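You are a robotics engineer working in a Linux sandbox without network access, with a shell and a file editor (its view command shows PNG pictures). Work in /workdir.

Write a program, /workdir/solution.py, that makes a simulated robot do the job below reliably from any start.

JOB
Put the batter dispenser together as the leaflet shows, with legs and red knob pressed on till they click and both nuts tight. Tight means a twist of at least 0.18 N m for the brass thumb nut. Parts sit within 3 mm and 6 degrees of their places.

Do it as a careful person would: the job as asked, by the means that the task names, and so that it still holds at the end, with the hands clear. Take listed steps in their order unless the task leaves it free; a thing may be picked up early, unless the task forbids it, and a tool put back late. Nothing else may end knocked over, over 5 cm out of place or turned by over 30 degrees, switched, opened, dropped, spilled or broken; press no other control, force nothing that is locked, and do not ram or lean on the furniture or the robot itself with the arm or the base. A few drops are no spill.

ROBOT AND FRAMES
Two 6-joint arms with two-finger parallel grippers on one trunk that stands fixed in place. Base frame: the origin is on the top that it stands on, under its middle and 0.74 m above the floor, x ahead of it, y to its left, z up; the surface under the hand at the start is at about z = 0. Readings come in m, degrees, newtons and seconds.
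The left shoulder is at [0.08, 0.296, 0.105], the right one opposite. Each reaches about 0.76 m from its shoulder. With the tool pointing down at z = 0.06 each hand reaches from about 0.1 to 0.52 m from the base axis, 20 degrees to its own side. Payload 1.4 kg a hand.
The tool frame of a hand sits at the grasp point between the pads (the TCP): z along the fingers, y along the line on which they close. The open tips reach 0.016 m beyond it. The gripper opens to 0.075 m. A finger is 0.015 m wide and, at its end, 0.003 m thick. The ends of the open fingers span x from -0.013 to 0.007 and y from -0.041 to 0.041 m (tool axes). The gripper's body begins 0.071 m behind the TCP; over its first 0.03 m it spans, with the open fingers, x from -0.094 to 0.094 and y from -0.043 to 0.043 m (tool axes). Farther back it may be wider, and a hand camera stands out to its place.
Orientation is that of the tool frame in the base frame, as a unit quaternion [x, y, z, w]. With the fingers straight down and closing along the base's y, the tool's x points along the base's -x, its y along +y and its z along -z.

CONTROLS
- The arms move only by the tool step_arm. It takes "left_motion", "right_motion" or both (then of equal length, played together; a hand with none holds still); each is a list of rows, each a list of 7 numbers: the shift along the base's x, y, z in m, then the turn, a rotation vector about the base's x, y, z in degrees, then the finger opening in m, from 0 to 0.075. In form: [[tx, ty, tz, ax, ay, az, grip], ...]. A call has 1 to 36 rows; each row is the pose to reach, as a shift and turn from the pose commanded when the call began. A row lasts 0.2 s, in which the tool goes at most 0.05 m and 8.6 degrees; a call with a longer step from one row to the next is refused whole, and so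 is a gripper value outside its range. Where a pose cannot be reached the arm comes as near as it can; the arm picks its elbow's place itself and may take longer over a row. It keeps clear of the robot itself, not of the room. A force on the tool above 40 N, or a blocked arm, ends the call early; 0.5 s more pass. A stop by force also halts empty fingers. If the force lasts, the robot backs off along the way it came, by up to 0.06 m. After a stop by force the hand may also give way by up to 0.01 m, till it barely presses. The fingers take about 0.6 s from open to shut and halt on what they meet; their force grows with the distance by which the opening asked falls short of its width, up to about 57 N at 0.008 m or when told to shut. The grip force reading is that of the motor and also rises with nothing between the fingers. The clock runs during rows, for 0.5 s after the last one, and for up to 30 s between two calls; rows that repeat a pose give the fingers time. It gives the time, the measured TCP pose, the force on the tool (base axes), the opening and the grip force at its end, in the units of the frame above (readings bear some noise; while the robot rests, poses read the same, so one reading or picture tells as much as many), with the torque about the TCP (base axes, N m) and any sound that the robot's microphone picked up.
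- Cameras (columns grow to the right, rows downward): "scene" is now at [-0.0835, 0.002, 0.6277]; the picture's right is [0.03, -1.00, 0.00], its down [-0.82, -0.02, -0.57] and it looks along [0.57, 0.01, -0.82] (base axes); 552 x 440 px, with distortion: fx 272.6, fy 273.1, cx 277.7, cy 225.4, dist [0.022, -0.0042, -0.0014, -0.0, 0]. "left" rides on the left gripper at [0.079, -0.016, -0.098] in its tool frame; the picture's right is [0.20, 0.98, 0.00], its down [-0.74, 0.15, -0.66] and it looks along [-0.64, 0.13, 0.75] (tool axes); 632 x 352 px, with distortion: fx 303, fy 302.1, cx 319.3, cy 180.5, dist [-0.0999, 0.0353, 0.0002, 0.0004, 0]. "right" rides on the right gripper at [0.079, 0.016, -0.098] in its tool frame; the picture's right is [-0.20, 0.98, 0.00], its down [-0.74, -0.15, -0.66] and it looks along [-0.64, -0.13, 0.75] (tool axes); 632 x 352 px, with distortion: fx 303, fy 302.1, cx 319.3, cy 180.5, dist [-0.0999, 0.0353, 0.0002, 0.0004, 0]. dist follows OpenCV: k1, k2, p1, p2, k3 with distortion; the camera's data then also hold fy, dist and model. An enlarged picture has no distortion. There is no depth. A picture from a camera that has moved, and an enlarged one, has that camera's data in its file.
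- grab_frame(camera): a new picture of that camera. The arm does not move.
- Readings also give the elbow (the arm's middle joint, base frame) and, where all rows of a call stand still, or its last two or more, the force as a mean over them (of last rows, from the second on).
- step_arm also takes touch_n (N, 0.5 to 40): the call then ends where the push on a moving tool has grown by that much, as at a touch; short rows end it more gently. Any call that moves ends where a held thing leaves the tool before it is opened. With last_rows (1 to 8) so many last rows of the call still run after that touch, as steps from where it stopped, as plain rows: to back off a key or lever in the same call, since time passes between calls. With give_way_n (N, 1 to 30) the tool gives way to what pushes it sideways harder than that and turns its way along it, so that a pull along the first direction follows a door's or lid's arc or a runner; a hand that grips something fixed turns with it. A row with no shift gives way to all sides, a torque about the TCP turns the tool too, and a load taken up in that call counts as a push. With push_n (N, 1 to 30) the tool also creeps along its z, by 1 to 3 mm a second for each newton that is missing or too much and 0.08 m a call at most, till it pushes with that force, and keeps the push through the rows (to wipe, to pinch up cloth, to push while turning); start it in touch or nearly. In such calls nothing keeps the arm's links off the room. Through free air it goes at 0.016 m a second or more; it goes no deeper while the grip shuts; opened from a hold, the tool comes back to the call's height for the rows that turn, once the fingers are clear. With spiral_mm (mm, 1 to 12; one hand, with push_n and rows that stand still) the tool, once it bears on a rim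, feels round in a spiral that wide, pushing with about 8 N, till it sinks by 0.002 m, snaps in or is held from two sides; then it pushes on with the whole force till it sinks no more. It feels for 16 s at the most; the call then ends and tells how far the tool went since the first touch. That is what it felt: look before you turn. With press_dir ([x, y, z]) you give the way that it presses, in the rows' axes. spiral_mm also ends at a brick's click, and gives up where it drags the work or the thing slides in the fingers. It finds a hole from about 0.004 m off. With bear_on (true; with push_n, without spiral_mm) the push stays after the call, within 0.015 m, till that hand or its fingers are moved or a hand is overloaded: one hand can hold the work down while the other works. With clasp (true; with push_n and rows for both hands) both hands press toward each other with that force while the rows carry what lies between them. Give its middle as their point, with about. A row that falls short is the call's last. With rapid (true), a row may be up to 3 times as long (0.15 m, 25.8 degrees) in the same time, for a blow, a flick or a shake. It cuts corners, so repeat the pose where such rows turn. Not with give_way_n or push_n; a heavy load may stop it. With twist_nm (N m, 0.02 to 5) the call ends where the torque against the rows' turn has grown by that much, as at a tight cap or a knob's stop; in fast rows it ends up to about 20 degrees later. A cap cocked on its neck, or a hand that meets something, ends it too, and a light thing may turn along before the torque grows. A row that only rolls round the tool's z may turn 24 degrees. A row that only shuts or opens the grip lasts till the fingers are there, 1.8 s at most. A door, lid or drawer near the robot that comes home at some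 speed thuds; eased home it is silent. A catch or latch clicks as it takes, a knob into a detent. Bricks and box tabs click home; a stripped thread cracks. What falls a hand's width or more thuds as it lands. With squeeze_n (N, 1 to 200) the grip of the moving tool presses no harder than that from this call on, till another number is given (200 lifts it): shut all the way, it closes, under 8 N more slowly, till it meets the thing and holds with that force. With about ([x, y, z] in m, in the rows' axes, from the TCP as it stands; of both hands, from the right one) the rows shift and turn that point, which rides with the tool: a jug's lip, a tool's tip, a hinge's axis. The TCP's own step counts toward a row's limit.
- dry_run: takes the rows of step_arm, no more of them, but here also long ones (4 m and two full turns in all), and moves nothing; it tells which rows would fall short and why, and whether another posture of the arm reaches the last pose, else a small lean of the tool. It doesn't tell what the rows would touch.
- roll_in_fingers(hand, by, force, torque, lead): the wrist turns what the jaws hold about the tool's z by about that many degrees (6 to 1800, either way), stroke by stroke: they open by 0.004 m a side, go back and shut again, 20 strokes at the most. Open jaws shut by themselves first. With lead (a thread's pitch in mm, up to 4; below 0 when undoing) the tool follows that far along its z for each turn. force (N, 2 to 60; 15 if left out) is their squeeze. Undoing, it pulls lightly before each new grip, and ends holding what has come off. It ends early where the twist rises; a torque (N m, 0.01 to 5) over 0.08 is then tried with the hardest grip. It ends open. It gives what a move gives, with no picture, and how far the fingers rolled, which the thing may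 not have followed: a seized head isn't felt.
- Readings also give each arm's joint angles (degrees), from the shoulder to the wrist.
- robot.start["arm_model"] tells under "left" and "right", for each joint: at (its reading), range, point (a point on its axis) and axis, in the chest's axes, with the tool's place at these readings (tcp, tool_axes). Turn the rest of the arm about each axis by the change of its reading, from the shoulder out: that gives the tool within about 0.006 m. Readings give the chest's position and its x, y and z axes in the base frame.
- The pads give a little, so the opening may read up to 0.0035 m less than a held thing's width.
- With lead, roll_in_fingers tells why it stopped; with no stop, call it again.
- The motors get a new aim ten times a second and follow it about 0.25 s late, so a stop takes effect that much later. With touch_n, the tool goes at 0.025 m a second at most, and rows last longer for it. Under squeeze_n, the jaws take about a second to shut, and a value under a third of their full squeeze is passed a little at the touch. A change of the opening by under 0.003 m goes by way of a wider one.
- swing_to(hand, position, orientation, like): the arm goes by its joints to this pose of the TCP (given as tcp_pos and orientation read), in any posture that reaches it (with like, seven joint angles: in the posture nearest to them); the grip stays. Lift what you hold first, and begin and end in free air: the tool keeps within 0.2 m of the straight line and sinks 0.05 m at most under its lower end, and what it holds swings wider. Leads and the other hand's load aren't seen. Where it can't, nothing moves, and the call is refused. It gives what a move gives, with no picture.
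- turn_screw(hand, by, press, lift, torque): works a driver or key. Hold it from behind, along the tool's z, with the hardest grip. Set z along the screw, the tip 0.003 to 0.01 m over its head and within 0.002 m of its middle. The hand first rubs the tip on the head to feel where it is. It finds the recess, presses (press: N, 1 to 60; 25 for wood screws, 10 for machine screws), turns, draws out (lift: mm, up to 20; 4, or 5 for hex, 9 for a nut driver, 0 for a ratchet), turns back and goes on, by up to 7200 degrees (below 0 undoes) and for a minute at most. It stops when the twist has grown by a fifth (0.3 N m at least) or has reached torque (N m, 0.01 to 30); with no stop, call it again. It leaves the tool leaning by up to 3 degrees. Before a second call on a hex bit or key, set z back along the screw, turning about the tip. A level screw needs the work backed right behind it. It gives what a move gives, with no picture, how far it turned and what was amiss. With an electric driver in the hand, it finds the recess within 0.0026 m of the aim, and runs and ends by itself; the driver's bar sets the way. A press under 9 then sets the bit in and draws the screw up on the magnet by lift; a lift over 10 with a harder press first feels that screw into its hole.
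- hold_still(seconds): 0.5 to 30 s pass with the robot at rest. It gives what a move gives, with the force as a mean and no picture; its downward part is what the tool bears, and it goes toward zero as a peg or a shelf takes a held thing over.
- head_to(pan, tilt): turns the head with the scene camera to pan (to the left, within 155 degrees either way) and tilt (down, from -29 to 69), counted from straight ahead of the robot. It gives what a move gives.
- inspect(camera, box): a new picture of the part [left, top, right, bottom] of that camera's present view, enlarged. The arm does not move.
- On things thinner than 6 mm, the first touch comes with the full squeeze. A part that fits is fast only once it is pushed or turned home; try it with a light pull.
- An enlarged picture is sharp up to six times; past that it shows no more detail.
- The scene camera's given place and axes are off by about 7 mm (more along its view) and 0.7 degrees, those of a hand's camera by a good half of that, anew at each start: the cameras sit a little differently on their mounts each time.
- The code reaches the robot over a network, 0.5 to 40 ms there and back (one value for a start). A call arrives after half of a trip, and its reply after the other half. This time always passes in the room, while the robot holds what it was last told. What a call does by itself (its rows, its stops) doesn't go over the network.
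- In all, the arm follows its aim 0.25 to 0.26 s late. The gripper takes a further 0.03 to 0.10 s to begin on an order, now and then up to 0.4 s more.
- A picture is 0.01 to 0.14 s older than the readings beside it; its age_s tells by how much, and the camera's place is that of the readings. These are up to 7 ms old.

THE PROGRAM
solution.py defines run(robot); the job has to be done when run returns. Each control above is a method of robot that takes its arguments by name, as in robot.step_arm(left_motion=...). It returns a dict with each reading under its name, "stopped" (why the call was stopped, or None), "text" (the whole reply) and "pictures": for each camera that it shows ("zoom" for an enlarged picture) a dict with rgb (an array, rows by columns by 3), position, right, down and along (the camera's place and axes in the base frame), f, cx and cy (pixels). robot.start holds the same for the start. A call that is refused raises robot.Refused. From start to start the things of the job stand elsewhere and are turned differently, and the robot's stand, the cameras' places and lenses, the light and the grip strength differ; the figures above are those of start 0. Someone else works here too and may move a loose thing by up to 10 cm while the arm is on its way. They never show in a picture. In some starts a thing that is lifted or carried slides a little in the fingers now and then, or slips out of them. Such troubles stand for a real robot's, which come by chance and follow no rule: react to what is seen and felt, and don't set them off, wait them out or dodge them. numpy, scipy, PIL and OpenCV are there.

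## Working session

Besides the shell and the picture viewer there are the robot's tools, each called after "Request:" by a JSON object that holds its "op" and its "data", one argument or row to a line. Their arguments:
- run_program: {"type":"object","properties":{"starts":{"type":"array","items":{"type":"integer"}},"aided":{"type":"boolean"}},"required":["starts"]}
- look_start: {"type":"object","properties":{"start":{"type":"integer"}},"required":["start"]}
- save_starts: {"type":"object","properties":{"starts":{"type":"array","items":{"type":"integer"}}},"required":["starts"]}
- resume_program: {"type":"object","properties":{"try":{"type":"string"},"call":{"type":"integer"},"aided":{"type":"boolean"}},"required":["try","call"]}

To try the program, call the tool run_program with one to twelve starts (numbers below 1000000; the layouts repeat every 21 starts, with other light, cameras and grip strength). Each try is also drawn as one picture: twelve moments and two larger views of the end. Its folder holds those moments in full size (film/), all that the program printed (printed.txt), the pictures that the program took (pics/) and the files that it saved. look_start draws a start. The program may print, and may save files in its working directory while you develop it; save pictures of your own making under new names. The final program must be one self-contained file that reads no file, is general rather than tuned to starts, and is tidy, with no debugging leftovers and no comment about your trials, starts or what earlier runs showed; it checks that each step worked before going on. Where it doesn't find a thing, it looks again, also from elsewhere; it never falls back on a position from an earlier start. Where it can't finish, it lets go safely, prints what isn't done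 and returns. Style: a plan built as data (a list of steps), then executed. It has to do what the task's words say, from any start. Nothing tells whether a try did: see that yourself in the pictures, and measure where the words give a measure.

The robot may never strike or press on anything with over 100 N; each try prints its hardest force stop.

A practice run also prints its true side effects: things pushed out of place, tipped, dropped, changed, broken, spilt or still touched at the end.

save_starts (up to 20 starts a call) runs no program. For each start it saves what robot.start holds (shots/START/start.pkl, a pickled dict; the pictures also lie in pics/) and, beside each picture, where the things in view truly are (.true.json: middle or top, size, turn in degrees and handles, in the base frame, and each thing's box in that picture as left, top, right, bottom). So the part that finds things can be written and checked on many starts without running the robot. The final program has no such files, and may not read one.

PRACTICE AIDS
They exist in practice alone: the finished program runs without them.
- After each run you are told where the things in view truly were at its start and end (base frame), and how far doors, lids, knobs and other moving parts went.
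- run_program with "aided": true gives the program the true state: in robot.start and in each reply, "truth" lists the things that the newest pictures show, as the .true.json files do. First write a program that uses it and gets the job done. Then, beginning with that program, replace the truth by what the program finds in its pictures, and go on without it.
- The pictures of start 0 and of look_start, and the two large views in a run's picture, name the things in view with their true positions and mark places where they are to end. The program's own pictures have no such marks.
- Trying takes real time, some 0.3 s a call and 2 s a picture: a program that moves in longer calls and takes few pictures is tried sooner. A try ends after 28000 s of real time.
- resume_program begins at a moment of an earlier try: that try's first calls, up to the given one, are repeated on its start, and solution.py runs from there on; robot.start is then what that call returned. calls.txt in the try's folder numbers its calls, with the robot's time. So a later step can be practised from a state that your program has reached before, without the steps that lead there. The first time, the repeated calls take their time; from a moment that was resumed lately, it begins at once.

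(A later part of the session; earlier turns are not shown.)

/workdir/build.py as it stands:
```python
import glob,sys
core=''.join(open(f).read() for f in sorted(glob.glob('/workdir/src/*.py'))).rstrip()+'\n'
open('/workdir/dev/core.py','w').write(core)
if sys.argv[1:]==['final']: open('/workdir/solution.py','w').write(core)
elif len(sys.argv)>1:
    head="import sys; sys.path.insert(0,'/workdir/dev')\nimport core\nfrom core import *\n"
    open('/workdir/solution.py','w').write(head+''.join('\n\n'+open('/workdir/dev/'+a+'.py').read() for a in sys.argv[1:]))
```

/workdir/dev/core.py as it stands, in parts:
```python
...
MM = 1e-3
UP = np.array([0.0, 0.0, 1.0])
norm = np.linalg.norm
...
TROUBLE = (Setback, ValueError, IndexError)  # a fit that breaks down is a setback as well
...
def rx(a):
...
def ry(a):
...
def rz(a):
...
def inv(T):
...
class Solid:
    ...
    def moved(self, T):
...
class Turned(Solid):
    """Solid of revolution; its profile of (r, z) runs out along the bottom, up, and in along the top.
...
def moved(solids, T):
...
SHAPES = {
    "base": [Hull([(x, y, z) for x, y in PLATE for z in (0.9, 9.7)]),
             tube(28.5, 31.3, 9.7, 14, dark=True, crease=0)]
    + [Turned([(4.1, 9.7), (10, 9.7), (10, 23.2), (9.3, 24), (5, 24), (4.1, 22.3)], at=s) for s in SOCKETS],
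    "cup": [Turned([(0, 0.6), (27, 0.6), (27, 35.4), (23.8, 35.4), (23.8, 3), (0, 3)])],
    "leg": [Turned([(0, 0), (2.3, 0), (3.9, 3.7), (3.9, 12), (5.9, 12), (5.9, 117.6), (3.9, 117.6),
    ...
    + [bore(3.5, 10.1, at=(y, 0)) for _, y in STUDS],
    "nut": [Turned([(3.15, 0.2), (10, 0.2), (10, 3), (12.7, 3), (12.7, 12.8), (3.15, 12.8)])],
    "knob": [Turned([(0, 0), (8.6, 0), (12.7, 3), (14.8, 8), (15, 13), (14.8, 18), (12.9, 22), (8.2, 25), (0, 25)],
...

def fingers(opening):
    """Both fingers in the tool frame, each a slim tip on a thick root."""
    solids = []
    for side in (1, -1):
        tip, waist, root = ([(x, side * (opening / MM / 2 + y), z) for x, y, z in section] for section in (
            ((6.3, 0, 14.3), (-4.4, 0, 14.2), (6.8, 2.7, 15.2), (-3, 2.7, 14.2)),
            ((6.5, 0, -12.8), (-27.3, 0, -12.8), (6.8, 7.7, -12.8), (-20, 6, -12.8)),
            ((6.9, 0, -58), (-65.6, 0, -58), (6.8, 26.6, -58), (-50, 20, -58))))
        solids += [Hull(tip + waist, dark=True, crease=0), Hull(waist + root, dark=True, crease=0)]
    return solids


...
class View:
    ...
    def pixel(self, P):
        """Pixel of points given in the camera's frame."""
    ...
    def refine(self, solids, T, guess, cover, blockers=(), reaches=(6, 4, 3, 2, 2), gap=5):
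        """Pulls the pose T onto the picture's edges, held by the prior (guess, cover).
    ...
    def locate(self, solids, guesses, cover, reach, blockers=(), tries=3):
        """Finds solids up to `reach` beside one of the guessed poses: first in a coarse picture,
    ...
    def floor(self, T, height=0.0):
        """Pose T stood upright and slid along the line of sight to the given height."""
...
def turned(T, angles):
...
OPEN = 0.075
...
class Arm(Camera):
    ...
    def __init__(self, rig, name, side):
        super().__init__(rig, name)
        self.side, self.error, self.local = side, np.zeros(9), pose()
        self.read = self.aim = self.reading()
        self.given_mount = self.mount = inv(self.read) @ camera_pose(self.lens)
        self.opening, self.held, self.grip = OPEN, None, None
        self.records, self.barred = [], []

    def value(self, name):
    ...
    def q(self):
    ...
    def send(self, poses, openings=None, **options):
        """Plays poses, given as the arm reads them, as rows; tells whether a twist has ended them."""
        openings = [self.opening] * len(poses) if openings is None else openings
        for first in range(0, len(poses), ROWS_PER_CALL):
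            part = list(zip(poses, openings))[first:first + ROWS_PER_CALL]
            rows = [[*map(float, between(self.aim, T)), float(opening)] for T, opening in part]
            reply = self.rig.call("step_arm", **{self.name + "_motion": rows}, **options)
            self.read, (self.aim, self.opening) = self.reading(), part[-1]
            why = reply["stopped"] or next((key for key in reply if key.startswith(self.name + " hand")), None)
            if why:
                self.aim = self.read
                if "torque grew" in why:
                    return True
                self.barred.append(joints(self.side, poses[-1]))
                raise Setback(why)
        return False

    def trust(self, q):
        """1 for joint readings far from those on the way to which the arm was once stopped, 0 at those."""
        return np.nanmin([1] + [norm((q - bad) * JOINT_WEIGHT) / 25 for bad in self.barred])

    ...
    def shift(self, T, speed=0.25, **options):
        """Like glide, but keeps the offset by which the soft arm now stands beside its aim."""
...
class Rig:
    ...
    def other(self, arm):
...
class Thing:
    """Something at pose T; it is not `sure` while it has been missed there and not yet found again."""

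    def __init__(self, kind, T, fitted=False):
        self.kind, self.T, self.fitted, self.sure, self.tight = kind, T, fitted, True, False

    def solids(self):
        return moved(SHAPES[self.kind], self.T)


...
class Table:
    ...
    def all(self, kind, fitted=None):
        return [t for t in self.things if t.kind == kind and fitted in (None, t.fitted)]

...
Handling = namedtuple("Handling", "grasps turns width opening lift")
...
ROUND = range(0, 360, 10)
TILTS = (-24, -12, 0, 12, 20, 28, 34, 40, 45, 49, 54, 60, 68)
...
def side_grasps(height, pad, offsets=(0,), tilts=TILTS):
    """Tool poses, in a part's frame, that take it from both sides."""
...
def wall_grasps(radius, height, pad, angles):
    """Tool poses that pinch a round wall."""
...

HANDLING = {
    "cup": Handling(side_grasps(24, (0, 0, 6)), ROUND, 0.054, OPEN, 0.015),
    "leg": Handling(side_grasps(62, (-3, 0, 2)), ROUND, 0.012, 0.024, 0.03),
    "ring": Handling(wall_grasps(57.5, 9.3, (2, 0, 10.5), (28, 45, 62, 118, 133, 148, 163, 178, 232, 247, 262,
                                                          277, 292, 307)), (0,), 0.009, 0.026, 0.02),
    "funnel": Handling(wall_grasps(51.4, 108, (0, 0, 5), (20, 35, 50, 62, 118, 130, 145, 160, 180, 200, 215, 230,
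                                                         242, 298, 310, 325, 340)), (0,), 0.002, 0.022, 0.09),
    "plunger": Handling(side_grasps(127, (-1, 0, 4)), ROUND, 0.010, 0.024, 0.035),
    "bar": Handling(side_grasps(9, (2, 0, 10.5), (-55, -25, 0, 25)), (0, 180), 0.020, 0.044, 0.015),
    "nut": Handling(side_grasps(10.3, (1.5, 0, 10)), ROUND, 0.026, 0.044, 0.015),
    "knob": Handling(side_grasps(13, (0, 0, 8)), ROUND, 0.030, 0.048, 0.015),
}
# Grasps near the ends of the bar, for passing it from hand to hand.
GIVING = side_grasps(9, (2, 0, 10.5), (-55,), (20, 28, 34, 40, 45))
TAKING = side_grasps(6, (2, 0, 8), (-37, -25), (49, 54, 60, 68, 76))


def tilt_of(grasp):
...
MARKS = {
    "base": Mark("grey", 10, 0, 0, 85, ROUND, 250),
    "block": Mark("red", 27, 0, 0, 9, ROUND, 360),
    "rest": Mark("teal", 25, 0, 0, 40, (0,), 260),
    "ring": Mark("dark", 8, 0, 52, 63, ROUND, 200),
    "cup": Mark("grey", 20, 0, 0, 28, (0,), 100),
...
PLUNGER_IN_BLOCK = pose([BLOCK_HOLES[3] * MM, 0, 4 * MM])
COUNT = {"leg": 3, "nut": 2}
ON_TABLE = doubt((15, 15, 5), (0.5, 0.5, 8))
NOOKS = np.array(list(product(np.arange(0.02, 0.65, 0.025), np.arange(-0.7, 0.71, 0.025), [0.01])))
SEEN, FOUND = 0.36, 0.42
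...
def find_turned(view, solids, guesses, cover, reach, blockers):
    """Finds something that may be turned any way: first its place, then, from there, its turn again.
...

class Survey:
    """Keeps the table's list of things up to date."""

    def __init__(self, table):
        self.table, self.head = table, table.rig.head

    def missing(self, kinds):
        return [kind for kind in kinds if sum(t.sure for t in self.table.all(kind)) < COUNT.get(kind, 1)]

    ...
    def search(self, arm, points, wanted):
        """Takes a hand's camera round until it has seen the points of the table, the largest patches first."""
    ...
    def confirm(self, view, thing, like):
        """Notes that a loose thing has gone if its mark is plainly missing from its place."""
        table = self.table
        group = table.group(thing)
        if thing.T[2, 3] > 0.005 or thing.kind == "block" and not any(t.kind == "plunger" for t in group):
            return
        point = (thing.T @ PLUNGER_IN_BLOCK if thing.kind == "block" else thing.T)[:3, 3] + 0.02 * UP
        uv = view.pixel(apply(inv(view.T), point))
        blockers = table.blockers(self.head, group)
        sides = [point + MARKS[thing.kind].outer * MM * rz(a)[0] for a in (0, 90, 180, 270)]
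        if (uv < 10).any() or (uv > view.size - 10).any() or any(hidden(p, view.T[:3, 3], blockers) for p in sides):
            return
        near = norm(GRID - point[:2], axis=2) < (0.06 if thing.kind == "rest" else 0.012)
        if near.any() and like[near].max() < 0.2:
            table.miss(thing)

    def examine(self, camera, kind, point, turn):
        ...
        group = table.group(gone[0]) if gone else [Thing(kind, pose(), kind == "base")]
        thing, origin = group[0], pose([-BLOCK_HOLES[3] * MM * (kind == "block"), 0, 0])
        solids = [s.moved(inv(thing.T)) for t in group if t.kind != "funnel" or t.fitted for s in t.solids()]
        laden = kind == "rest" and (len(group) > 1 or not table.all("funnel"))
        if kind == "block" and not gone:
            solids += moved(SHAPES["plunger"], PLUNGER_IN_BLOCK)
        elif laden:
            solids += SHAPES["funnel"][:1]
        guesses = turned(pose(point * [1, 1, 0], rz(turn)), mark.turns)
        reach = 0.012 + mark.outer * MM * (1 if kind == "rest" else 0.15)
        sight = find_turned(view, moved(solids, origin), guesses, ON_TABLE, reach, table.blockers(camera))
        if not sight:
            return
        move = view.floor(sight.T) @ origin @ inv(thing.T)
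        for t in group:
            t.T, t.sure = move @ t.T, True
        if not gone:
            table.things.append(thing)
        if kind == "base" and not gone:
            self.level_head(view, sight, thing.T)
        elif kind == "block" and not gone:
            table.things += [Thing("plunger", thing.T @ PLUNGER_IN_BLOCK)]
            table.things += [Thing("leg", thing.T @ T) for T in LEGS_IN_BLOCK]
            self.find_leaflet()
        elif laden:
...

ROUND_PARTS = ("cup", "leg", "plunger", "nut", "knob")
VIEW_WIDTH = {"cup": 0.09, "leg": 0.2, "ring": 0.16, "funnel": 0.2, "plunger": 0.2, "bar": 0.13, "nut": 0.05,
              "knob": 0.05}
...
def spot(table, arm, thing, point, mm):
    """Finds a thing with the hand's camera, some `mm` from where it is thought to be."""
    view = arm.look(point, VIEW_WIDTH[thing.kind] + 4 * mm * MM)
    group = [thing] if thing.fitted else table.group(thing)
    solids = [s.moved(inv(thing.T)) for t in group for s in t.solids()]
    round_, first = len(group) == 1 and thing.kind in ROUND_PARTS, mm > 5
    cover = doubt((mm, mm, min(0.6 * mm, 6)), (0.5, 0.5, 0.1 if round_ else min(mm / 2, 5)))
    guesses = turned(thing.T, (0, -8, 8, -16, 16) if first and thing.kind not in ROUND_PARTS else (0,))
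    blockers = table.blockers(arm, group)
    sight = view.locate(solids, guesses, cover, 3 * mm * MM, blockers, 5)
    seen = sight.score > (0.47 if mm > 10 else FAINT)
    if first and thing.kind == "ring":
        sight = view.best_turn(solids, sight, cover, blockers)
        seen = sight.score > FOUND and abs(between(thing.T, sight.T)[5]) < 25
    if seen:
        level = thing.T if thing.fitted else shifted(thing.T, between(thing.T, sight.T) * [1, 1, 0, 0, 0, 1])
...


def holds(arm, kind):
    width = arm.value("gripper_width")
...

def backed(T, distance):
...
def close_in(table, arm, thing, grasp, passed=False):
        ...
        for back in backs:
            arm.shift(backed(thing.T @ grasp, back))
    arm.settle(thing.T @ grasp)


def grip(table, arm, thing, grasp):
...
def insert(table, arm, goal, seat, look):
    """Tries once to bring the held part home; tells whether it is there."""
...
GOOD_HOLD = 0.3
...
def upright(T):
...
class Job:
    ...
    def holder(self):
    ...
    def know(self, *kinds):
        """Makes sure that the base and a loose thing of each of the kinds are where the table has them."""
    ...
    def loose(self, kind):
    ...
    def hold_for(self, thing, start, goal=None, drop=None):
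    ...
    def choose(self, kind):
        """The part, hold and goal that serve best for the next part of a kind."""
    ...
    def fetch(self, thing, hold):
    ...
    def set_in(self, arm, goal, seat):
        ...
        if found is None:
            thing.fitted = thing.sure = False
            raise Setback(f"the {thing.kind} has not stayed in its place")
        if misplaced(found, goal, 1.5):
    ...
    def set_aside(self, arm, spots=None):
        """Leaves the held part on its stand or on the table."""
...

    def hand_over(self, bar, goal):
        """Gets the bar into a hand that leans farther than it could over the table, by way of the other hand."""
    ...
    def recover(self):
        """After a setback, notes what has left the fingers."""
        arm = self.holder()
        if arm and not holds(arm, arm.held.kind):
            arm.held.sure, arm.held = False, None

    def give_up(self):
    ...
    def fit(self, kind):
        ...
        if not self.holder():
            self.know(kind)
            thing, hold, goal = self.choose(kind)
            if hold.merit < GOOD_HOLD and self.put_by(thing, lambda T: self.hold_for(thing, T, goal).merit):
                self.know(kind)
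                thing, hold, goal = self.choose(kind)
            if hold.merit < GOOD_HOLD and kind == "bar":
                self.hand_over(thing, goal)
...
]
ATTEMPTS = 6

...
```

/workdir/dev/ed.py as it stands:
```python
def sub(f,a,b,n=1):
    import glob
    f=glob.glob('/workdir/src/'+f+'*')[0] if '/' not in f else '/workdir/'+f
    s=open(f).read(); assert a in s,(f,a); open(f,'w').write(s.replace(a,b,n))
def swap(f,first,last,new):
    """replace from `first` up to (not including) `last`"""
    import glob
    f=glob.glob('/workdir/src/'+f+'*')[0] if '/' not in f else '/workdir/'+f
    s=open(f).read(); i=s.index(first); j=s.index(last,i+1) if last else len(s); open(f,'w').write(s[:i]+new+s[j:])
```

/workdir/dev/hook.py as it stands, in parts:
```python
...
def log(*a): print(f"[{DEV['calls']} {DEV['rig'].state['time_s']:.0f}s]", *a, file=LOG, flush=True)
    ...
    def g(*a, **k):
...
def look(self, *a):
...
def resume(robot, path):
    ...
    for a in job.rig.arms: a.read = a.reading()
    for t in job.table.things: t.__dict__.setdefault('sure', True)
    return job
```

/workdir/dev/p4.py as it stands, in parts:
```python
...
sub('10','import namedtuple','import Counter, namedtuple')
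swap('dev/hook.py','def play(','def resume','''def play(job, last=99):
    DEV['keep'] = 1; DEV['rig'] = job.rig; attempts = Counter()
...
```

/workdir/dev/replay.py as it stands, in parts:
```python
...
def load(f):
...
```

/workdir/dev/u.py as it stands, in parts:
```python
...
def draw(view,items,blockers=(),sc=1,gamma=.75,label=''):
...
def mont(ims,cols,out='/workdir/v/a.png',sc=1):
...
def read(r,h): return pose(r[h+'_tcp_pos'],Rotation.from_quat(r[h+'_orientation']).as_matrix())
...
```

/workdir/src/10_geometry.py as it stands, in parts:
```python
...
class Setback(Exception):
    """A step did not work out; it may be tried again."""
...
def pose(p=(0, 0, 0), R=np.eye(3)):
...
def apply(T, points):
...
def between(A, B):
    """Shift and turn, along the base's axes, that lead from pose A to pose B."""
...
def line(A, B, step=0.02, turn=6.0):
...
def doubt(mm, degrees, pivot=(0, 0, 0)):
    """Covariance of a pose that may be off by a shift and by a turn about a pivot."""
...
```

```bash
cd /workdir && python3 tools/lg.py 039_start101 "STEP 7" "STEP 8" | cut -c1-200 | head -14; echo; python3 tools/lg.py 039_start104 "STEP 6" "STEP 7" | cut -c1-200 | head -24; echo; python3 tools/lg.py 039_start93 "STEP 11" "STEP 12" | cut -c1-170 | tail -16
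```

```text
[245 401s] STEP 7 hang the funnel in the ring
[246 401s] PUTBY funnel
[246 401s] HOLD funnel 1.08 right 34 [0, 0] (507 -440 0)
132:r.64/5 r.60/1 r.64/0 r.62/0 | [264 438s] picked F(-11.7 0.6 -10.6) a-r(0.4 -3.2 14.0) w3.2 off (-0.3 0.0 0.4 0.0 -0.1 -0.0)
136:l.73/7 r.50/6 s.72/5 l.53/2 r.53/2 s.52/1 | [270 449s] measured True (-12.5 -1.1 87.0 3.4 2.6 -1.3) slid (0.1 1.3 -0.5 -0.0 -0.1 0.4) local (0.8 -6.0 -2.8 0.5 0.2 -0.1)
[271 456s] mv 10 (-2.6 0.5 28.7 0.6 0.6 0.0) F(3.1 -1.9 -1.8) a-r(1.5 0.5 5.5) w3.2
[272 457s] mv 3 (-1.4 0.5 25.8 0.3 0.4 -0.2) F(-0.9 1.3 -3.4) a-r(2.1 0.6 6.4) w3.2
142:l.69/1 r.62/3 s.69/6 l.55/0 r.54/0 s.57/0 | [276 458s] measured True (-0.1 -1.9 22.2 -0.2 -0.0 -0.2) slid (0.0 -0.0 -0.1 0.1 0.0 0.0) local (1.1 -8.2 -3.9 0.7 0.3 -0.2)
[277 463s] mv 3 (0.5 -1.2 20.0 -0.1 -0.2 -0.1) F(0.6 -0.6 -3.0) a-r(2.3 0.3 5.2) w3.2
[278 464s] mv 3 (-0.6 0.2 15.4 -0.1 -0.1 -0.1) F(5.2 -4.3 0.4) a-r(3.0 -0.0 6.8) w3.2
[279 466s] mv 4 (-0.3 -0.2 9.5 -0.0 -0.2 -0.1) F(9.1 -4.0 0.0) a-r(3.0 0.5 6.4) w3.2
[279 466s] entered True -5.5
[280 467s] mv 5 (-1.2 0.1 -0.8 -0.1 -0.1 -0.1) F(2.5 -1.2 -1.2) a-r(3.6 -0.0 5.1) w3.2
148:l.74/0 r.85/1 s.65/6 l.65/1 r.65/1 s.63/1 | [284 468s] measured True (-0.5 0.7 0.8 -0.3 -0.3 -0.0) slid (-0.4 -0.1 0.1 0.3 -0.1 0.3) local (1.4 -7.2 -2.9 0.5 0.4 0.2)

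[253 417s] STEP 6 lay the ring on the legs
[254 417s] HOLD ring 1.15 left 20 [0, 0] (82 454 0)
139:l.60/4 l.54/0 l.47/0 l.47/0 | [268 443s] picked F(0.0 0.0 -1.5) a-r(-1.1 -0.5 0.8) w7.8 off (-0.3 -0.0 0.4 0.0 -0.1 -0.0)
143:r.56/2 l.52/1 s.57/0 r.24/6 l.20/3 s.11/1 | [274 457s] measured False (-2.0 1.7 38.1 0.4 0.8 0.3) slid (0.0 0.0 0.0 0.0 0.0 0.0) local (0.1 -0.8 -0.9 0.5 0.1 0.1)
[274 457s] SETBACK the ring is not seen in the hand
149:r.56/3 l.52/1 s.57/0 r.56/3 l.63/2 s.50/1 | [280 464s] measured True (-0.3 -2.8 33.2 -12.2 -7.2 -2.1) slid (-2.6 -1.1 6.0 2.9 -14.8 1.3) local (-0.1 -0.9 -0.6 0.5 0.1 -0.1)
[281 472s] mv 10 (1.3 -2.7 29.3 -0.9 -0.3 -0.6) F(0.6 0.4 -1.6) a-r(-0.4 2.1 2.4) w7.8
[282 473s] mv 3 (-0.6 -0.4 25.6 0.2 0.3 0.2) F(-0.2 0.4 0.2) a-r(-0.1 2.8 0.9) w7.8
155:r.57/0 l.66/1 s.62/0 r.50/1 l.66/1 s.57/0 | [286 474s] measured True (-0.7 -0.8 18.6 -0.7 0.1 0.3) slid (-0.4 0.3 0.1 0.6 -0.7 0.2) local (-0.3 -1.5 -1.0 0.6 0.0 0.2)
[287 480s] mv 3 (-0.1 0.5 16.2 -0.4 0.0 -0.0) F(1.5 -1.9 0.0) a-r(0.5 2.5 1.5) w7.8
[288 481s] mv 3 (0.2 0.5 14.8 0.3 -0.3 -0.1) F(1.1 1.2 -0.5) a-r(0.4 2.1 1.1) w7.8
[289 482s] mv 5 (0.3 1.0 5.2 0.4 0.0 -0.0) F(-2.2 0.7 -0.5) a-r(0.1 1.7 1.8) w7.8
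[289 482s] entered True -6.8
[290 484s] mv 4 (0.1 0.4 0.8 0.3 -0.3 -0.0) F(0.3 -0.5 3.2) a-r(0.5 2.2 -0.9) w7.8
161:r.59/0 l.66/1 s.61/0 r.51/0 l.67/0 s.59/0 | [294 485s] measured True (0.5 0.0 0.6 0.3 -0.5 0.1) slid (-0.0 0.1 -0.1 0.0 -0.1 0.1) local (-0.0 -1.1 -1.2 0.7 -0.1 0.4)
167:r.59/0 l.66/1 s.59/0 r.53/1 l.65/0 s.57/0 | [299 493s] placed (0.5 0.1 0.2 0.2 -0.0 0.1)
[299 493s] STEP 7 hang the funnel in the ring

322:l.49/1 | [633 1108s] stroke False F(-2.7 1.9 0.3) a-r(-1.0 0.2 0.2) w24.5
323:l.56/3 | [639 1120s] stroke False F(-3.0 2.4 0.3) a-r(0.6 0.9 0.1) w24.5
324:l.60/5 | [645 1132s] reply step_arm stopped in row 11 (left hand): the torque grew by the amount asked; the commanded pose is now the measured one {'stopped in
[645 1132s] stroke True F(0.4 -0.6 0.6) a-r(0.0 0.0 0.0) w24.5
325:l.55/7 | [651 1140s] reply step_arm stopped in row 3 (left hand): the torque grew by the amount asked; the commanded pose is now the measured one {'stopped in 
[651 1140s] stroke True F(-0.4 1.6 -2.5) a-r(0.0 0.0 0.0) w24.7
326:r.50/5 l.49/4 s.56/4 r.55/1 l.61/3 s.00/0 | [658 1148s] placed (0.2 2.4 -1.6 0.8 0.4 0.0)
[658 1148s] SETBACK the nut has not come down on the bar
[659 1148s] SWING left 108.0 45
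332:l.51/4 s.67/3 l.65/1 s.00/0 | [663 1164s] placed (0.5 0.2 0.3 -0.3 0.7 0.0)
336:l.69/3 l.65/2 l.65/1 l.62/1 l.57/4 l.71/4 l.66/5 | [680 1191s] reply step_arm stopped in row 3 (left hand): the torque grew by the amount asked; the commanded pose is
[680 1191s] stroke True F(0.3 2.3 0.1) a-r(0.0 0.0 0.0) w24.7
343:l.72/2 | [686 1197s] reply step_arm stopped in row 3 (left hand): the torque grew by the amount asked; the commanded pose is now the measured one {'stopped in 
[686 1197s] stroke True F(-0.7 3.1 -2.8) a-r(0.0 0.0 0.0) w24.7
344:r.50/6 l.55/2 s.59/3 r.58/1 l.65/1 s.00/0 | [693 1206s] placed (0.2 0.6 -1.2 0.8 0.2 0.0)
[693 1206s] STEP 12 set nut 2 on its stud
```

```bash
cd /workdir && grep -n -B7 -A6 "joint 4 at its end" runs/039_start101/log.txt | cut -c1-190; python3 - <<'EOF'
import sys; sys.path.insert(0,'/workdir/dev')
from u import *
import core
job,_,_=pickle.load(open('/workdir/runs/039_start101/x312.pkl','rb'))
for a in job.rig.arms: print(a.q().round(1),a.value('joint angles'),[b.round(0) for b in a.barred],a.error.round(3))
EOF
cat dev/e7.py; cat dev/u.py | head -30
```

```text
267-[292 474s]    see 160 scene funnel 0.69 472 (-5.0 2.2 -1.2 -0.4 0.2 15.0)
268-[292 474s] HOLD funnel 1.08 right 34 [0, 0] (502 -437 0)
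269-[296 492s]    see 161 right 8solids 0.70 438 (-5.5 2.3 -0.4 -0.4 0.3 0.2)
270-[298 497s]    see 162 right 8solids 0.62 783 (-0.4 -1.2 1.2 0.1 0.2 -0.3)
271-[301 501s]    see 163 right 8solids 0.59 907 (-0.4 0.3 0.3 -0.1 -0.0 0.1)
272-[304 504s]    see 164 right 8solids 0.59 933 (-0.1 -0.0 0.3 -0.0 -0.0 -0.0)
273-[310 514s] picked  F(-2.5 0.6 -5.1) M(-0.11 0.16 0.00) a-r(8.9 -2.0 13.8) w3.2 off (0.4 0.0 0.4 -0.0 0.1 0.0)
274:[312 521s]    reply step_arm None {'right hand out of reach, approached as far as the arm can': 'row 28 (row 28: joint 4 at its end (1 is at the shoulder); short by 0.013 m and 5.0 degre
275-[312 521s] SETBACK right hand out of reach, approached as far as the arm can
276-[312 521s] checkpoint x312 312
277-[316 529s]    see 165 left 7solids 0.52 349 (2.5 -0.8 0.5 0.2 0.1 0.4)
278-[317 529s]    see 166 right 7solids 0.57 78 (2.7 0.9 1.2 0.2 -0.2 -0.0)
279-[318 529s]    see 167 scene 7solids 0.71 156 (0.8 0.2 0.4 0.0 -0.1 0.1)
280-[318 529s]    see 168 left funnel 0.56 1092 (0.2 0.5 -0.5 0.0 -0.3 -0.6)
[ 15.1 -48.5 108.5  15.2   0.3  -0.8] [-15.1, -48.4, 0.0, 108.5, 15.3, 89.8, 0.8] [] [ 1.26  0.33  0.55  0.63  0.13 -1.11 -0.01 -0.01 -0.  ]
[ 15.2   4.8  49.8  85.7 -21.8 -33.7] [15.2, 4.7, 0.0, 49.9, 85.6, 68.2, -33.7] [array([ 21.,  -6.,  79.,  77., -22., -39.])] [-0.8  -0.63  1.13  4.2  -1.17 -0.51  0.02 -0.   -0.  ]
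def run(robot):
    job = Job(robot); DEV['keep'] = 0; job.get_ready(0); table = job.table; out = []
    def shots(tag):
        for a in job.rig.arms: table.park(a)
        L = []
        for pan in (0, 35, -35):
            v = job.rig.head.turn(pan); L.append((pan, cv2.imencode('.png', v.rgb)[1], v.T, v.f, v.centre, job.rig.state.get('truth')))
        pickle.dump(L, open(f'{tag}.pkl', 'wb'))
    shots('before')
    for kind in ('knob', 'nut', 'nut', 'bar', 'cup', 'ring', 'leg', 'leg', 'leg', 'plunger', 'funnel'):
        try:
            for a in job.rig.arms: a.local = pose()
            if not job.loose(kind): continue
            goal = upright(table.all('base')[0].T @ places(kind)[0])
            thing, hold = max(((t, job.hold_for(t, t.T, goal)) for t in job.loose(kind)), key=lambda o: o[1].merit)
            if not hold.arm: hold = job.hold_for(thing, thing.T); hold = hold._replace(turns=hold.turns * 2)
            arm = hold.arm; job.fetch(thing, hold)
            q = arm.solve(raised(goal @ pose(R=rz(hold.turns[1])) @ hold.grasp, SEATS[kind].drop))
            if slack(q) < 0: q = parked(arm)
            arm.aim = arm.read; send = arm.send
            def cut(poses, **k):
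                poses = poses[:10]; return send(poses, [0.0] * 7 + [HANDLING[kind].opening + 0.01 * (kind != 'cup')] * 3)
            arm.send = cut
            try: arm.follow(table.route(arm, q), 0.7)
            finally: del arm.send
            T = arm.tool() @ arm.grip; arm.held = None; table.things.remove(thing); job.rig.call('hold_still', seconds=2.0)
            log('DROPPED', kind, f1(T[:3, 3] * 1e3, 0), round(lean(T)))
            arm.local = pose(); table.park(arm)
        except Setback as e: log('skip', kind, e); job.recover()
        if kind in ('cup', 'plunger', 'funnel'): shots('after_' + kind)
    checkpoint(job, 'end')
import sys,pickle,json,glob,time
sys.path.insert(0,'/workdir/dev')
from core import *
np.set_printoptions(precision=2,suppress=True,linewidth=170)
def draw(view,items,blockers=(),sc=1,gamma=.75,label=''):
    im=cv2.resize((255*(view.rgb[...,::-1]/255)**gamma).astype(np.uint8),None,fx=sc,fy=sc,interpolation=cv2.INTER_CUBIC)
    for model,T in items:
        e=view.outline(model,T,blockers)
        if not len(e.point): continue
        uv,n,_=view.project(e,T); d,q=view.match(uv,n,e.dark,2)
        for p,a,b in zip((uv+.5)*sc-.5,d,q):
            x,y=int(round(p[0])),int(round(p[1])); im[y:y+2,x:x+2]=(0,255,0) if b>.3 and abs(a)<1.2 else (0,0,255)
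    cv2.putText(im,label,(3,16),0,.55,(0,255,255),1)
    return im
def mont(ims,cols,out='/workdir/v/a.png',sc=1):
    ims=[cv2.resize(i,None,fx=sc,fy=sc,interpolation=cv2.INTER_AREA) for i in ims]
    h=max(i.shape[0] for i in ims); w=max(i.shape[1] for i in ims); M=np.zeros((-(-len(ims)//cols)*h,cols*w,3),np.uint8)
    for k,i in enumerate(ims): M[k//cols*h:k//cols*h+i.shape[0],k%cols*w:k%cols*w+i.shape[1]]=i
    cv2.imwrite(out,M)
def read(r,h): return pose(r[h+'_tcp_pos'],Rotation.from_quat(r[h+'_orientation']).as_matrix())
KIND={'dispenser base':'base','drip cup':'cup','carrier ring':'ring','batter funnel':'funnel','valve plunger':'plunger','guide bar':'bar','dispenser leg':'leg','brass thumb nut':'nut','red plunger knob':'knob','drying block':'block','funnel rest':'rest','dispenser leaflet':'leaflet'}
OFF={'base':(0,10,12),'cup':(0,0,18),'ring':(1,8,14),'funnel':(44,0,70),'plunger':(0,0,74),'bar':(0,0,5),'leg':(0,0,65),'nut':(0,0,6.5),'knob':(0,0,12.5),'block':(0,0,11),'rest':(0,0,37.5),'leaflet':(0,0,133)}
def truepose(t):
    k=KIND[t['name']]; return k,pose(t['centre'],rz(t['yaw']))@pose(-np.array(OFF[k])*MM)
def surveylog(s):
    L=pickle.load(open(glob.glob(f'/workdir/runs/01[12]_start{s}/log.pkl')[0],'rb'))
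    tr={}
    al=[t for l in L for t in l['truth'] or []]+[t for c in ('scene','left','right') for t in json.load(open(f'/workdir/shots/{s}/pics/000_{c}.true.json'))['things']]
    tr=[]
    for t in al:
```

```bash
cd /workdir/dev && cp -r ../src ../src_039 && python3 - <<'EOF'
from ed import *
# --- shapes of fallen parts
sub('20_','''

def fingers(opening):''','''# A part that has slipped out of the fingers may lie in another way, which counts as a kind of its own:
# how the part then lies, and how it is to be laid down so that it falls on by a quarter turn.
Fallen = namedtuple("Fallen", "lies tipped")
FALLEN = {
    "nut on its head": Fallen(pose(UP * 13 * MM, rx(180)), pose(UP * 12.5 * MM, ry(80))),
    "nut on its rim": Fallen(pose([0, 7.5 * MM, 12.7 * MM], rx(90)), pose(UP * 3.3 * MM, rx(-45))),
    "bar on its side": Fallen(pose([0, 5.1 * MM, 9.8 * MM], rx(90)), pose(UP * 3.5 * MM, rx(-45))),
}
SHAPES |= {kind: moved(SHAPES[kind.split()[0]], fallen.lies) for kind, fallen in FALLEN.items()}


def fingers(opening):''')
sub('50_','''    """Something at pose T; it is not `sure` while it has been missed there and not yet found again."""
''','''    """Something at pose T. It is not `sure` while it has been missed there and not yet found again;
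    once found again it has `strayed`, and may have fallen over."""
''')
sub('50_','''self.kind, self.T, self.fitted, self.sure, self.tight = kind, T, fitted, True, False
''','''self.kind, self.part, self.T, self.fitted = kind, kind, T, fitted
        self.sure, self.strayed, self.tight = True, False, False
''')
sub('50_','if t.kind == kind and fitted in','if t.part == kind and fitted in')
swap('60_','HANDLING = {','# Grasps near the ends','''HANDLING = {
    "cup": Handling(side_grasps(24, (0, 0, 6)), ROUND, 0.054, OPEN, 0.015),
    "leg": Handling(side_grasps(62, (-3, 0, 2)), ROUND, 0.012, 0.024, 0.03),
    "ring": Handling(wall_grasps(57.5, 9.3, (2, 0, 10.5), (28, 45, 62, 118, 133, 148, 163, 178, 232, 247, 262,
                                                          277, 292, 307)), (0,), 0.009, 0.026, 0.02),
    "funnel": Handling(wall_grasps(51.4, 108, (0, 0, 5), (20, 35, 50, 62, 118, 130, 145, 160, 180, 200, 215, 230,
                                                         242, 298, 310, 325, 340)), (0,), 0.002, 0.022, 0.09),
    "plunger": Handling(side_grasps(127, (-1, 0, 4)), ROUND, 0.010, 0.024, 0.035),
    "bar": Handling(side_grasps(9, (2, 0, 10.5), (-55, -25, 0, 25)), (0, 180), 0.020, 0.044, 0.015),
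    "nut": Handling(side_grasps(10.3, (1.5, 0, 10)), ROUND, 0.026, 0.044, 0.015),
    "knob": Handling(side_grasps(13, (0, 0, 8)), ROUND, 0.030, 0.048, 0.015),
    "nut on its head": Handling(side_grasps(9.3, (1.5, 0, 10), tilts=(45, 49)), ROUND, 0.026, 0.04, 0.015),
    "nut on its rim": Handling([pose(R=rz(turn)) @ T for T in side_grasps(20.5, (1.5, 0, 10), tilts=TILTS[:8])
                                for turn in (0, 180)], (0,), 0.012, 0.026, 0.015),
    "bar on its side": Handling(side_grasps(17.5, (2, 0, 10.5), (-25, 0, 25), TILTS[:8]), (0, 180), 0.01, 0.023, 0.015),
}
''')
# --- survey
sub('70_','''class Survey:''','''def find_lying(view, part, T, cover, reach, blockers):
    """Tries each way in which a part may lie near pose T; returns the likeliest kind and its sight."""
    kinds = [part] + [kind for kind in FALLEN if kind.startswith(part)]
    sights = {kind: find_turned(view, SHAPES[kind], turned(T, ROUND if "rim" in kind else MARKS[part].turns), cover,
                                reach, blockers) for kind in kinds}
    return max(sights.items(), key=lambda item: item[1].score + 0.04 * (item[0] == part) if item[1] else 0)


class Survey:''')
sub('70_','MARKS[thing.kind].outer','MARKS[thing.part].outer')
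sub('70_','''        sight = find_turned(view, moved(solids, origin), guesses, ON_TABLE, reach, table.blockers(camera))
        if not sight:
            return
        move = view.floor(sight.T) @ origin @ inv(thing.T)
        for t in group:
            t.T, t.sure = move @ t.T, True
''','''        if gone and kind in TOPPLING:
            thing.kind, sight = find_lying(view, kind, start, ON_TABLE, reach, blockers)
        else:
            sight = find_turned(view, moved(solids, origin), turned(start, mark.turns), ON_TABLE, reach, blockers)
        if not sight:
            return
        move = view.floor(sight.T) @ origin @ inv(thing.T)
        for t in group:
            t.T, t.sure, t.strayed = move @ t.T, True, bool(gone)
''')
sub('70_','''        guesses = turned(pose(point * [1, 1, 0], rz(turn)), mark.turns)
''','''        start, blockers = pose(point * [1, 1, 0], rz(turn)), table.blockers(camera)
''')
sub('70_','''COUNT = {"leg": 3, "nut": 2}
''','''COUNT = {"leg": 3, "nut": 2}
TOPPLING = ("nut", "bar")
''')
# --- skills
sub('80_','ROUND_PARTS = ("cup", "leg", "plunger", "nut", "knob")','ROUND_PARTS = ("cup", "leg", "plunger", "nut", "nut on its head", "knob")')
sub('80_','VIEW_WIDTH[thing.kind]','VIEW_WIDTH[thing.part]')
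sub('80_','''def holds(arm, kind):''','''def check_lie(table, arm, thing):
    """Makes sure from near by that a part lies in the way that it seemed to."""
    view = arm.look(thing.T[:3, 3], VIEW_WIDTH[thing.part] + 0.02)
    cover, blockers = doubt((5, 5, 3), (0.5, 0.5, 5)), table.blockers(arm, [thing])
    kind, sight = find_lying(view, thing.part, thing.T, cover, 0.015, blockers)
    if sight and kind != thing.kind:
        thing.kind, thing.T = kind, view.floor(sight.T, thing.T[2, 3])
        raise Setback(f"that is a {kind}")


def holds(arm, kind):''')
sub('80_','''            arm.shift(backed(thing.T @ grasp, back))
''','''            arm.shift(backed(thing.T @ grasp, back))
        if stage == 0 and thing.strayed and thing.part in TOPPLING and not (passed or thing.fitted):
            check_lie(table, arm, thing)
''')
# --- plan
sub('90_','''    def hand_over(self, bar, goal):''','''    def turn_over(self, thing):
        """Gives a fallen part a quarter turn toward standing upright."""
        hold = self.hold_for(thing, thing.T)
        if not hold.arm:
            raise Setback(f"no way to take the {thing.kind}")
        self.fetch(thing, hold)
        spots = [T for spot in self.spots(thing)[:10] for T in turned(spot, range(0, 360, 45))]
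        self.set_aside(hold.arm, [T @ FALLEN[thing.kind].tipped for T in spots])
        thing.T, thing.sure = upright(thing.T), False

    def hand_over(self, bar, goal):''')
sub('90_','''            self.know(kind)
            thing, hold, goal = self.choose(kind)
            if hold.merit < GOOD_HOLD and self''','''            self.know(kind)
            for thing in self.loose(kind):
                if thing.kind in FALLEN:
                    return self.turn_over(thing)
            thing, hold, goal = self.choose(kind)
            if hold.merit < GOOD_HOLD and self''')
sub('90_','ATTEMPTS = 6','ATTEMPTS = 10')
# --- retreat
sub('40_','self.records, self.barred = [], []','self.records, self.barred, self.trail, self.balked = [], [], [], False')
sub('40_','''            why = reply["stopped"] or next((key for key in reply if key.startswith(self.name + " hand")), None)
''','''            short = next((key for key in reply if key.startswith(self.name + " hand")), None)
            why, self.balked = reply["stopped"] or short, bool(short)
            self.trail.append(self.read)
''')
sub('40_','''    def trust(self, q):''','''    def retreat(self):
        """Goes back a little the way it came: close to its own body, the robot may refuse any other."""
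        far = [T for T in self.trail if norm(between(T, self.read)[:3]) > 0.03]
        self.send(line(self.aim, far[-1])[:2])

    def trust(self, q):''')
sub('90_','''        """After a setback, notes what has left the fingers."""
        arm = self.holder()
        if arm and not holds(arm, arm.held.kind):
            arm.held.sure, arm.held = False, None
''','''        """After a setback, notes what has left the fingers and frees an arm that has fallen short."""
        for arm in self.rig.arms:
            if arm.held and not holds(arm, arm.held.kind):
                arm.held.sure, arm.held = False, None
            if arm.balked:
                with suppress(*TROUBLE):
                    arm.retreat()
''')
sub('dev/hook.py','''    for t in job.table.things: t.__dict__.setdefault('sure', True)
''','''    for t in job.table.things: t.__dict__.setdefault('part', t.kind); t.__dict__.setdefault('strayed', False)
    for a in job.rig.arms: a.__dict__.setdefault('trail', []); a.__dict__.setdefault('balked', False)
''')
EOF
cd .. && python3 build.py && python3 tools/names.py | tail -3; cat dev/r.py; ls runs/032_start49/*.pkl; python3 tools/lg.py 032_start49 "STEP 9" "fail" | cut -c1-170 | head -12
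```

```text
unused globals ['THREAD', '_', 'run']
unused methods []
long lines [] lines 2255
def run(robot):
    core.post_watcher = lambda *a: []
    class Stop(Exception): pass
    def wd(*a): raise Stop
    core.withdraw = wd
    try: play(resume(robot, '034_start63/s3'), 5)
    except Stop: pass
runs/032_start49/fail.pkl
runs/032_start49/s0.pkl
runs/032_start49/s1.pkl
runs/032_start49/s2.pkl
runs/032_start49/s3.pkl
runs/032_start49/s4.pkl
runs/032_start49/s5.pkl
runs/032_start49/s6.pkl
runs/032_start49/s7.pkl
runs/032_start49/s8.pkl
runs/032_start49/truth.pkl
runs/032_start49/x362.pkl
runs/032_start49/x412.pkl
runs/032_start49/x453.pkl
runs/032_start49/x492.pkl
runs/032_start49/x531.pkl
runs/032_start49/x570.pkl
[345 574s] STEP 9 lay the bar over plunger and studs
[346 574s] HOLD bar 0.66 left 40 [0, 0] (229 209 0)
191:l.71/2 l.72/0 l.60/1 l.59/1 | [360 597s] picked F(1.9 2.7 -3.7) a-r(0.4 -0.7 2.8) w19.2 off (0.0 0.0 -1.0 0.0 -0.1 0.0)
[362 600s] reply step_arm stopped in row 9 (left hand): the held thing left the tool; the commanded pose is now the measured one {'stopped in row 9 (l
[362 600s] SETBACK stopped in row 9 (left hand): the held thing left the tool; the commanded pose is now the measured one
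195:s.13/4 s.21/6 s.16/0 s.13/3 s.13/2 s.23/5 l.28/1 l.29/4 l.28/3 l.22/6 l.27/2 s.16/2 s.16/5 s.24/5 s.21/4 s.12/3 s.13/2 s.36/13 s.24/15 s.09/23 s.05/2 s.16/7 s.16/8 s.
223:l.45/2 l.23/6 | [412 644s] MISS bar
[412 644s] SETBACK the bar is not where it was
225:s.11/8 s.15/5 s.23/8 s.28/6 s.29/7 s.15/4 s.14/1 s.21/4 s.11/5 s.28/6 s.31/12 s.13/2 s.18/1 s.08/22 s.11/23 s.19/3 s.34/8 s.29/5 s.16/5 s.22/5 s.17/8 l.46/14 | [447 6
247:l.45/2 l.22/5 | [453 682s] MISS bar
[453 682s] SETBACK the bar is not where it was
249:s.13/10 s.14/4 s.20/4 s.14/4 s.29/4 s.15/8 s.15/2 s.22/6 s.14/9 s.27/7 s.19/5 s.13/2 s.15/2 s.06/8 s.20/2 s.29/6 s.24/9 s.16/3 s.33/3 s.22/6 l.46/14 | [486 713s] HOLD
```

```bash
cd /workdir/dev && python3 - <<'EOF'
from ed import *
sub('90_','        thing.T, thing.sure = upright(thing.T), False\n','        thing.sure = False\n')
EOF
cd .. && python3 build.py && cat > dev/tlie.py <<'EOF'
from replay import *
import re,core
def forms(v,part,T,cover,reach,b):
    kinds=[part]+[k for k in FALLEN if k.startswith(part)]; out=[]
    for k in kinds:
        s=find_turned(v,SHAPES[k],turned(T,ROUND if 'rim' in k else MARKS[part].turns),cover,reach,b); out.append(s.score if s else 0)
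    return out
for d in sorted(sum((glob.glob('/workdir/runs/'+a+'*') for a in sys.argv[1:]),[])):
    L=open(d+'/log.txt').read().splitlines(); row=[]; kind=None; n=0
    for l in L:
        m=re.search(r'HOLD (\w+)',l)
        if m: kind=m[1]; n=0
        if 'picked' in l: kind=None
        m=re.search(r'see (\d+) (\w+) (\w+) ([\d.]+)',l)
        if not m: continue
        f=f'{d}/ov/{m[1]}.pkl'
        try: v,solids,g,cover,reach,b,tries,s=load(f)
        except FileNotFoundError: continue
        if m[2]=='scene' and abs(reach-.0138)<1e-5 and s.score>.42: part='nut'
        elif m[2]=='scene' and abs(reach-.0135)<1e-5 and s.score>.42: part='bar'
        elif kind in('nut','bar') and m[2]!='scene' and abs(reach-.015)<1e-6 and n==0: part=kind; n=1
        else: continue
        t0=time.time(); r=forms(v,part,g[len(g)//2] if m[2]=='scene' else g[0],ON_TABLE if m[2]=='scene' else doubt((5,5,3),(.5,.5,5)),reach,b)
        row.append(f"{m[2][0]}{part[0]}"+'/'.join(f'{x*100:.0f}' for x in r)+('!' if max(r[1:])>r[0]+.04 else ''))
    print(d[-8:],' '.join(row),f'{time.time()-t0:.1f}s',flush=True)
EOF
cd dev && OMP_NUM_THREADS=1 timeout 570 python3 tlie.py 039_ 038_start8
```

```text
_start81 sb87/44 sn60/0/0 sn77/52/0 lb62/0 rb82/44 lb62/0 sb65/0 lb52/0 ln62/0/0 ln60/0/0 2.7s
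_start82 sb87/62 sn66/0/0 sn55/0/0 rb65/0 lb78/0 ln68/0/0 ln75/0/0 3.2s
_start83 sb86/0 sn57/0/0 sn70/0/0 lb84/0 ln71/0/0 rn58/0/0 3.3s
_start84 sb87/0 sn55/0/0 sn65/47/43 sn67/48/43 rb68/0 lb80/0 rn66/0/0 ln64/0/0 3.8s
_start85 sb82/42 sn66/0/0 sn68/0/0 lb64/0 rn57/0/0 ln67/0/0 2.4s
_start86 sb71/0 sn60/0/0 sn63/44/0 lb76/0 ln70/0/0 ln64/0/0 3.1s
_start87 sb83/0 sn65/47/50 2.0s
_start88 sb74/0 sn62/45/53 sn64/46/45 lb73/0 rn72/0/0 rn65/0/0 sn68/49/53 rn64/0/0 2.8s
_start89 sb90/0 sn62/0/0 sn65/48/53 rb85/42 rn71/0/0 rn64/0/0 2.9s
start100 sb90/43 sn57/0/0 sn55/43/47 rb76/0 rn60/0/0 rn74/0/0 3.0s
start101 sb90/0 sn71/49/44 sn72/51/57 rb63/0 rn60/0/0 rn64/0/0 3.8s
start102 sb90/44 sn74/52/42 sn66/0/0 lb70/0 rb78/0 lb74/0 ln65/0/0 ln62/0/0 4.6s
start103 sb85/62 sn59/0/0 sn51/0/0 rb72/0 lb71/0 ln68/0/0 ln68/0/0 3.3s
start104 sb83/0 sn66/43/0 sn59/0/0 lb94/53 ln75/45/0 ln65/0/0 3.2s
_start92 sb84/0 sn70/0/0 sn71/45/0 lb75/0 ln66/0/0 ln71/0/0 2.9s
_start93 sb81/0 sn63/45/0 sn52/0/47 rb74/0 rn65/0/0 ln71/0/0 2.8s
_start94 sb85/0 sn58/45/44 sn65/49/46 rn66/45/0 rb89/0 rb86/43 rn73/0/0 rn65/0/0 sn49/53/52! rn0/47/0! 2.9s
_start95 sb81/61 sn60/0/43 sn61/0/0 rb70/0 rn69/0/0 rn60/0/0 4.7s
_start96 sb86/0 sn68/49/44 sn70/52/55 rb79/0 ln70/0/0 rn70/0/0 4.5s
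_start98 sb85/0 sn68/47/0 sn56/0/0 rb65/0 ln66/0/0 ln60/0/0 4.7s
_start99 sb92/0 sn52/42/45 sn58/0/0 rb87/55 rn58/0/0 ln62/0/0 3.1s
```

```bash
cd /workdir/dev && cat > t94.py <<'EOF'
from replay import *
ims=[]
for n in (308,309,310,312):
    v,solids,g,cover,reach,b,tries,s=load(f'/workdir/runs/039_start94/ov/{n}.pkl')
    for k in ('nut','nut on its head'):
        r=v.locate(SHAPES[k],[g[0]],doubt((5,5,3),(.5,.5,5)),.015,b,5)
        im=draw(v,[(SHAPES[k],r.T)],b,sc=2); c=v.pixel(apply(inv(v.T),r.T[:3,3]+.006*UP))*2; x,y=int(c[0]),int(c[1])
        im=cv2.copyMakeBorder(im,150,150,150,150,0)[y:y+300,x:x+300].copy(); cv2.putText(im,f'{n} {k[-4:]} {r.score:.2f}',(3,16),0,.55,(0,255,255),2); ims.append(im)
mont(ims,4)
EOF
OMP_NUM_THREADS=1 python3 t94.py
```

```text
(no output)
```

View /workdir/v/a.png

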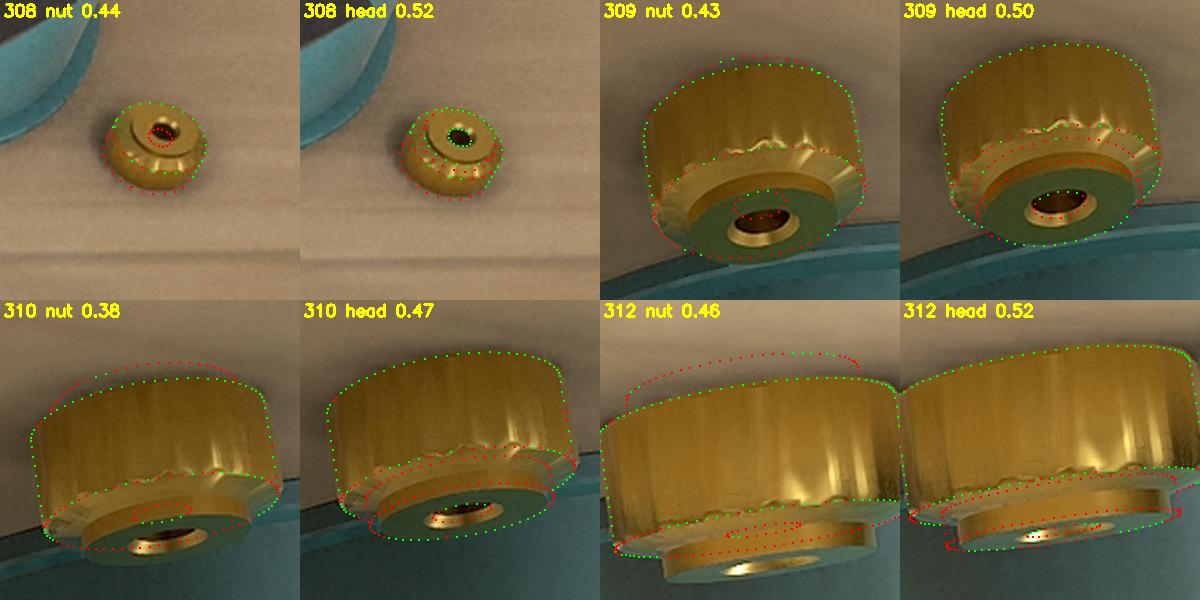

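```bash
cd /workdir/dev && cat > t94.py <<'EOF'
from replay import *
import re
V=[load(f'/workdir/runs/039_start94/ov/{n}.pkl') for n in (308,309,310,311,312)]
U=[]
for d in sorted(glob.glob('/workdir/runs/039_start9[2358]')):
    L=open(d+'/log.txt').read().splitlines(); k=0
    for l in L:
        if 'STEP 10' in l: k=1
        if 'STEP 11' in l: k=0
        m=re.search(r'see (\d+) (\w+) (nut|1solids) ([\d.]+)',l)
        if k and m and float(m[4])>.4: U.append(load(f'{d}/ov/{m[1]}.pkl'))
U=U[::2]
flip=FALLEN['nut on its head'].lies
H=[v[0].locate(SHAPES['nut on its head'],[v[2][0]],doubt((5,5,3),(.5,.5,5)),.015,v[5],5).T for v in V]
def ev(p):
    r,z0,z1,z2,m=p
    S=[Turned([(3.15,z0+.8),(m,z0),(r,z0),(r,z1),(12.7,z2),(12.7,12.8),(3.15,12.8)])]
    a=[v[0].refine(moved(S,flip),T,T,doubt(2,.5),v[5]).score for v,T in zip(V,H)]
    fits=[v[0].refine(S,v[-1].T,v[-1].T,doubt(2,.3),v[5]) for v in U]
    return np.mean(a),np.mean([f.score for f in fits]),np.round(a,2),np.mean([between(v[-1].T,f.T)[:3] for v,f in zip(U,fits)],0)*1e3
print(len(U),np.mean([v[-1].score for v in U]))
p=np.array([8.9,.1,2.1,3.3,4.]); f=lambda p:sum(ev(p)[:2]); best=f(p); print(p,ev(p))
for st in (.4,.2):
  for _ in range(2):
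    for i in range(5):
        for s in (st,-st):
            q=p.copy(); q[i]+=s; v=f(q)
            if v>best+.002: p,best=q,v; break
  print(p,ev(p))
EOF
OMP_NUM_THREADS=1 python3 t94.py
```

```text
32 0.6191725407617594
[8.9 0.1 2.1 3.3 4. ] (np.float64(0.6179647387934517), np.float64(0.6034629322537192), array([0.57, 0.64, 0.62, 0.63, 0.63]), array([-0.27,  0.09, -0.05]))
[8.9 0.1 2.1 3.3 4. ] (np.float64(0.6179647387934517), np.float64(0.6034629322537192), array([0.57, 0.64, 0.62, 0.63, 0.63]), array([-0.27,  0.09, -0.05]))
[ 9.1 -0.1  1.9  2.9  4.2] (np.float64(0.6415059438265199), np.float64(0.6384727993207214), array([0.54, 0.68, 0.64, 0.67, 0.68]), array([ 0.01,  0.06, -0.04]))
```

```bash
cd /workdir/dev && python3 - <<'EOF'
from ed import *
sub('20_','''    "nut": [Turned([(3.15, 0.2), (10, 0.2), (10, 3), (12.7, 3), (12.7, 12.8), (3.15, 12.8)])],''',
'''    "nut": [Turned([(3.15, 0.8), (4.2, 0), (9.1, 0), (9.1, 1.9), (12.7, 2.9), (12.7, 12.8), (3.15, 12.8)])],''')
sub('20_','pose(UP * 13 * MM, rx(180))','pose(UP * 12.8 * MM, rx(180))')
import glob,re,numpy as np,collections
S=collections.defaultdict(list)
for d in sorted(glob.glob('/workdir/runs/03[489]_start*')):
    try: L=open(d+'/log.txt').read().splitlines()
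    except: continue
    for i,l in enumerate(L):
        if ' measured ' in l:
            sc=[];j=i-1;kind=None
            while (m:=re.search(r'see (\d+) (\w+) (\w+) ([\d.]+)',L[j])) and m[3] in ('cup','leg','ring','funnel','plunger','bar','nut','knob'):
                if kind and m[3]!=kind: break
                kind=m[3]; sc.append(float(m[4])); j-=1
            if sc: S[kind].append((max(sc),d[-7:]))
for k,v in S.items():
    v.sort(); print(k,len(v),[f'{a:.2f}' for a,_ in v[:6]],v[0][1],np.percentile([a for a,_ in v],[10,50]))
EOF
```

```text
cup 107 ['0.47', '0.50', '0.54', '0.54', '0.55', '0.55'] start96 [0.59 0.68]
leg 216 ['0.18', '0.20', '0.21', '0.22', '0.22', '0.23'] start63 [0.445 0.55 ]
ring 100 ['0.24', '0.49', '0.51', '0.51', '0.52', '0.52'] tart104 [0.53 0.59]
funnel 142 ['0.50', '0.51', '0.51', '0.51', '0.52', '0.52'] tart102 [0.54 0.62]
plunger 99 ['0.55', '0.59', '0.59', '0.59', '0.60', '0.60'] start61 [0.61 0.69]
bar 150 ['0.40', '0.44', '0.44', '0.45', '0.48', '0.48'] start78 [0.56 0.76]
nut 337 ['0.43', '0.46', '0.49', '0.51', '0.51', '0.52'] tart100 [0.59 0.66]
knob 63 ['0.57', '0.63', '0.66', '0.66', '0.67', '0.67'] start78 [0.672 0.75 ]
```

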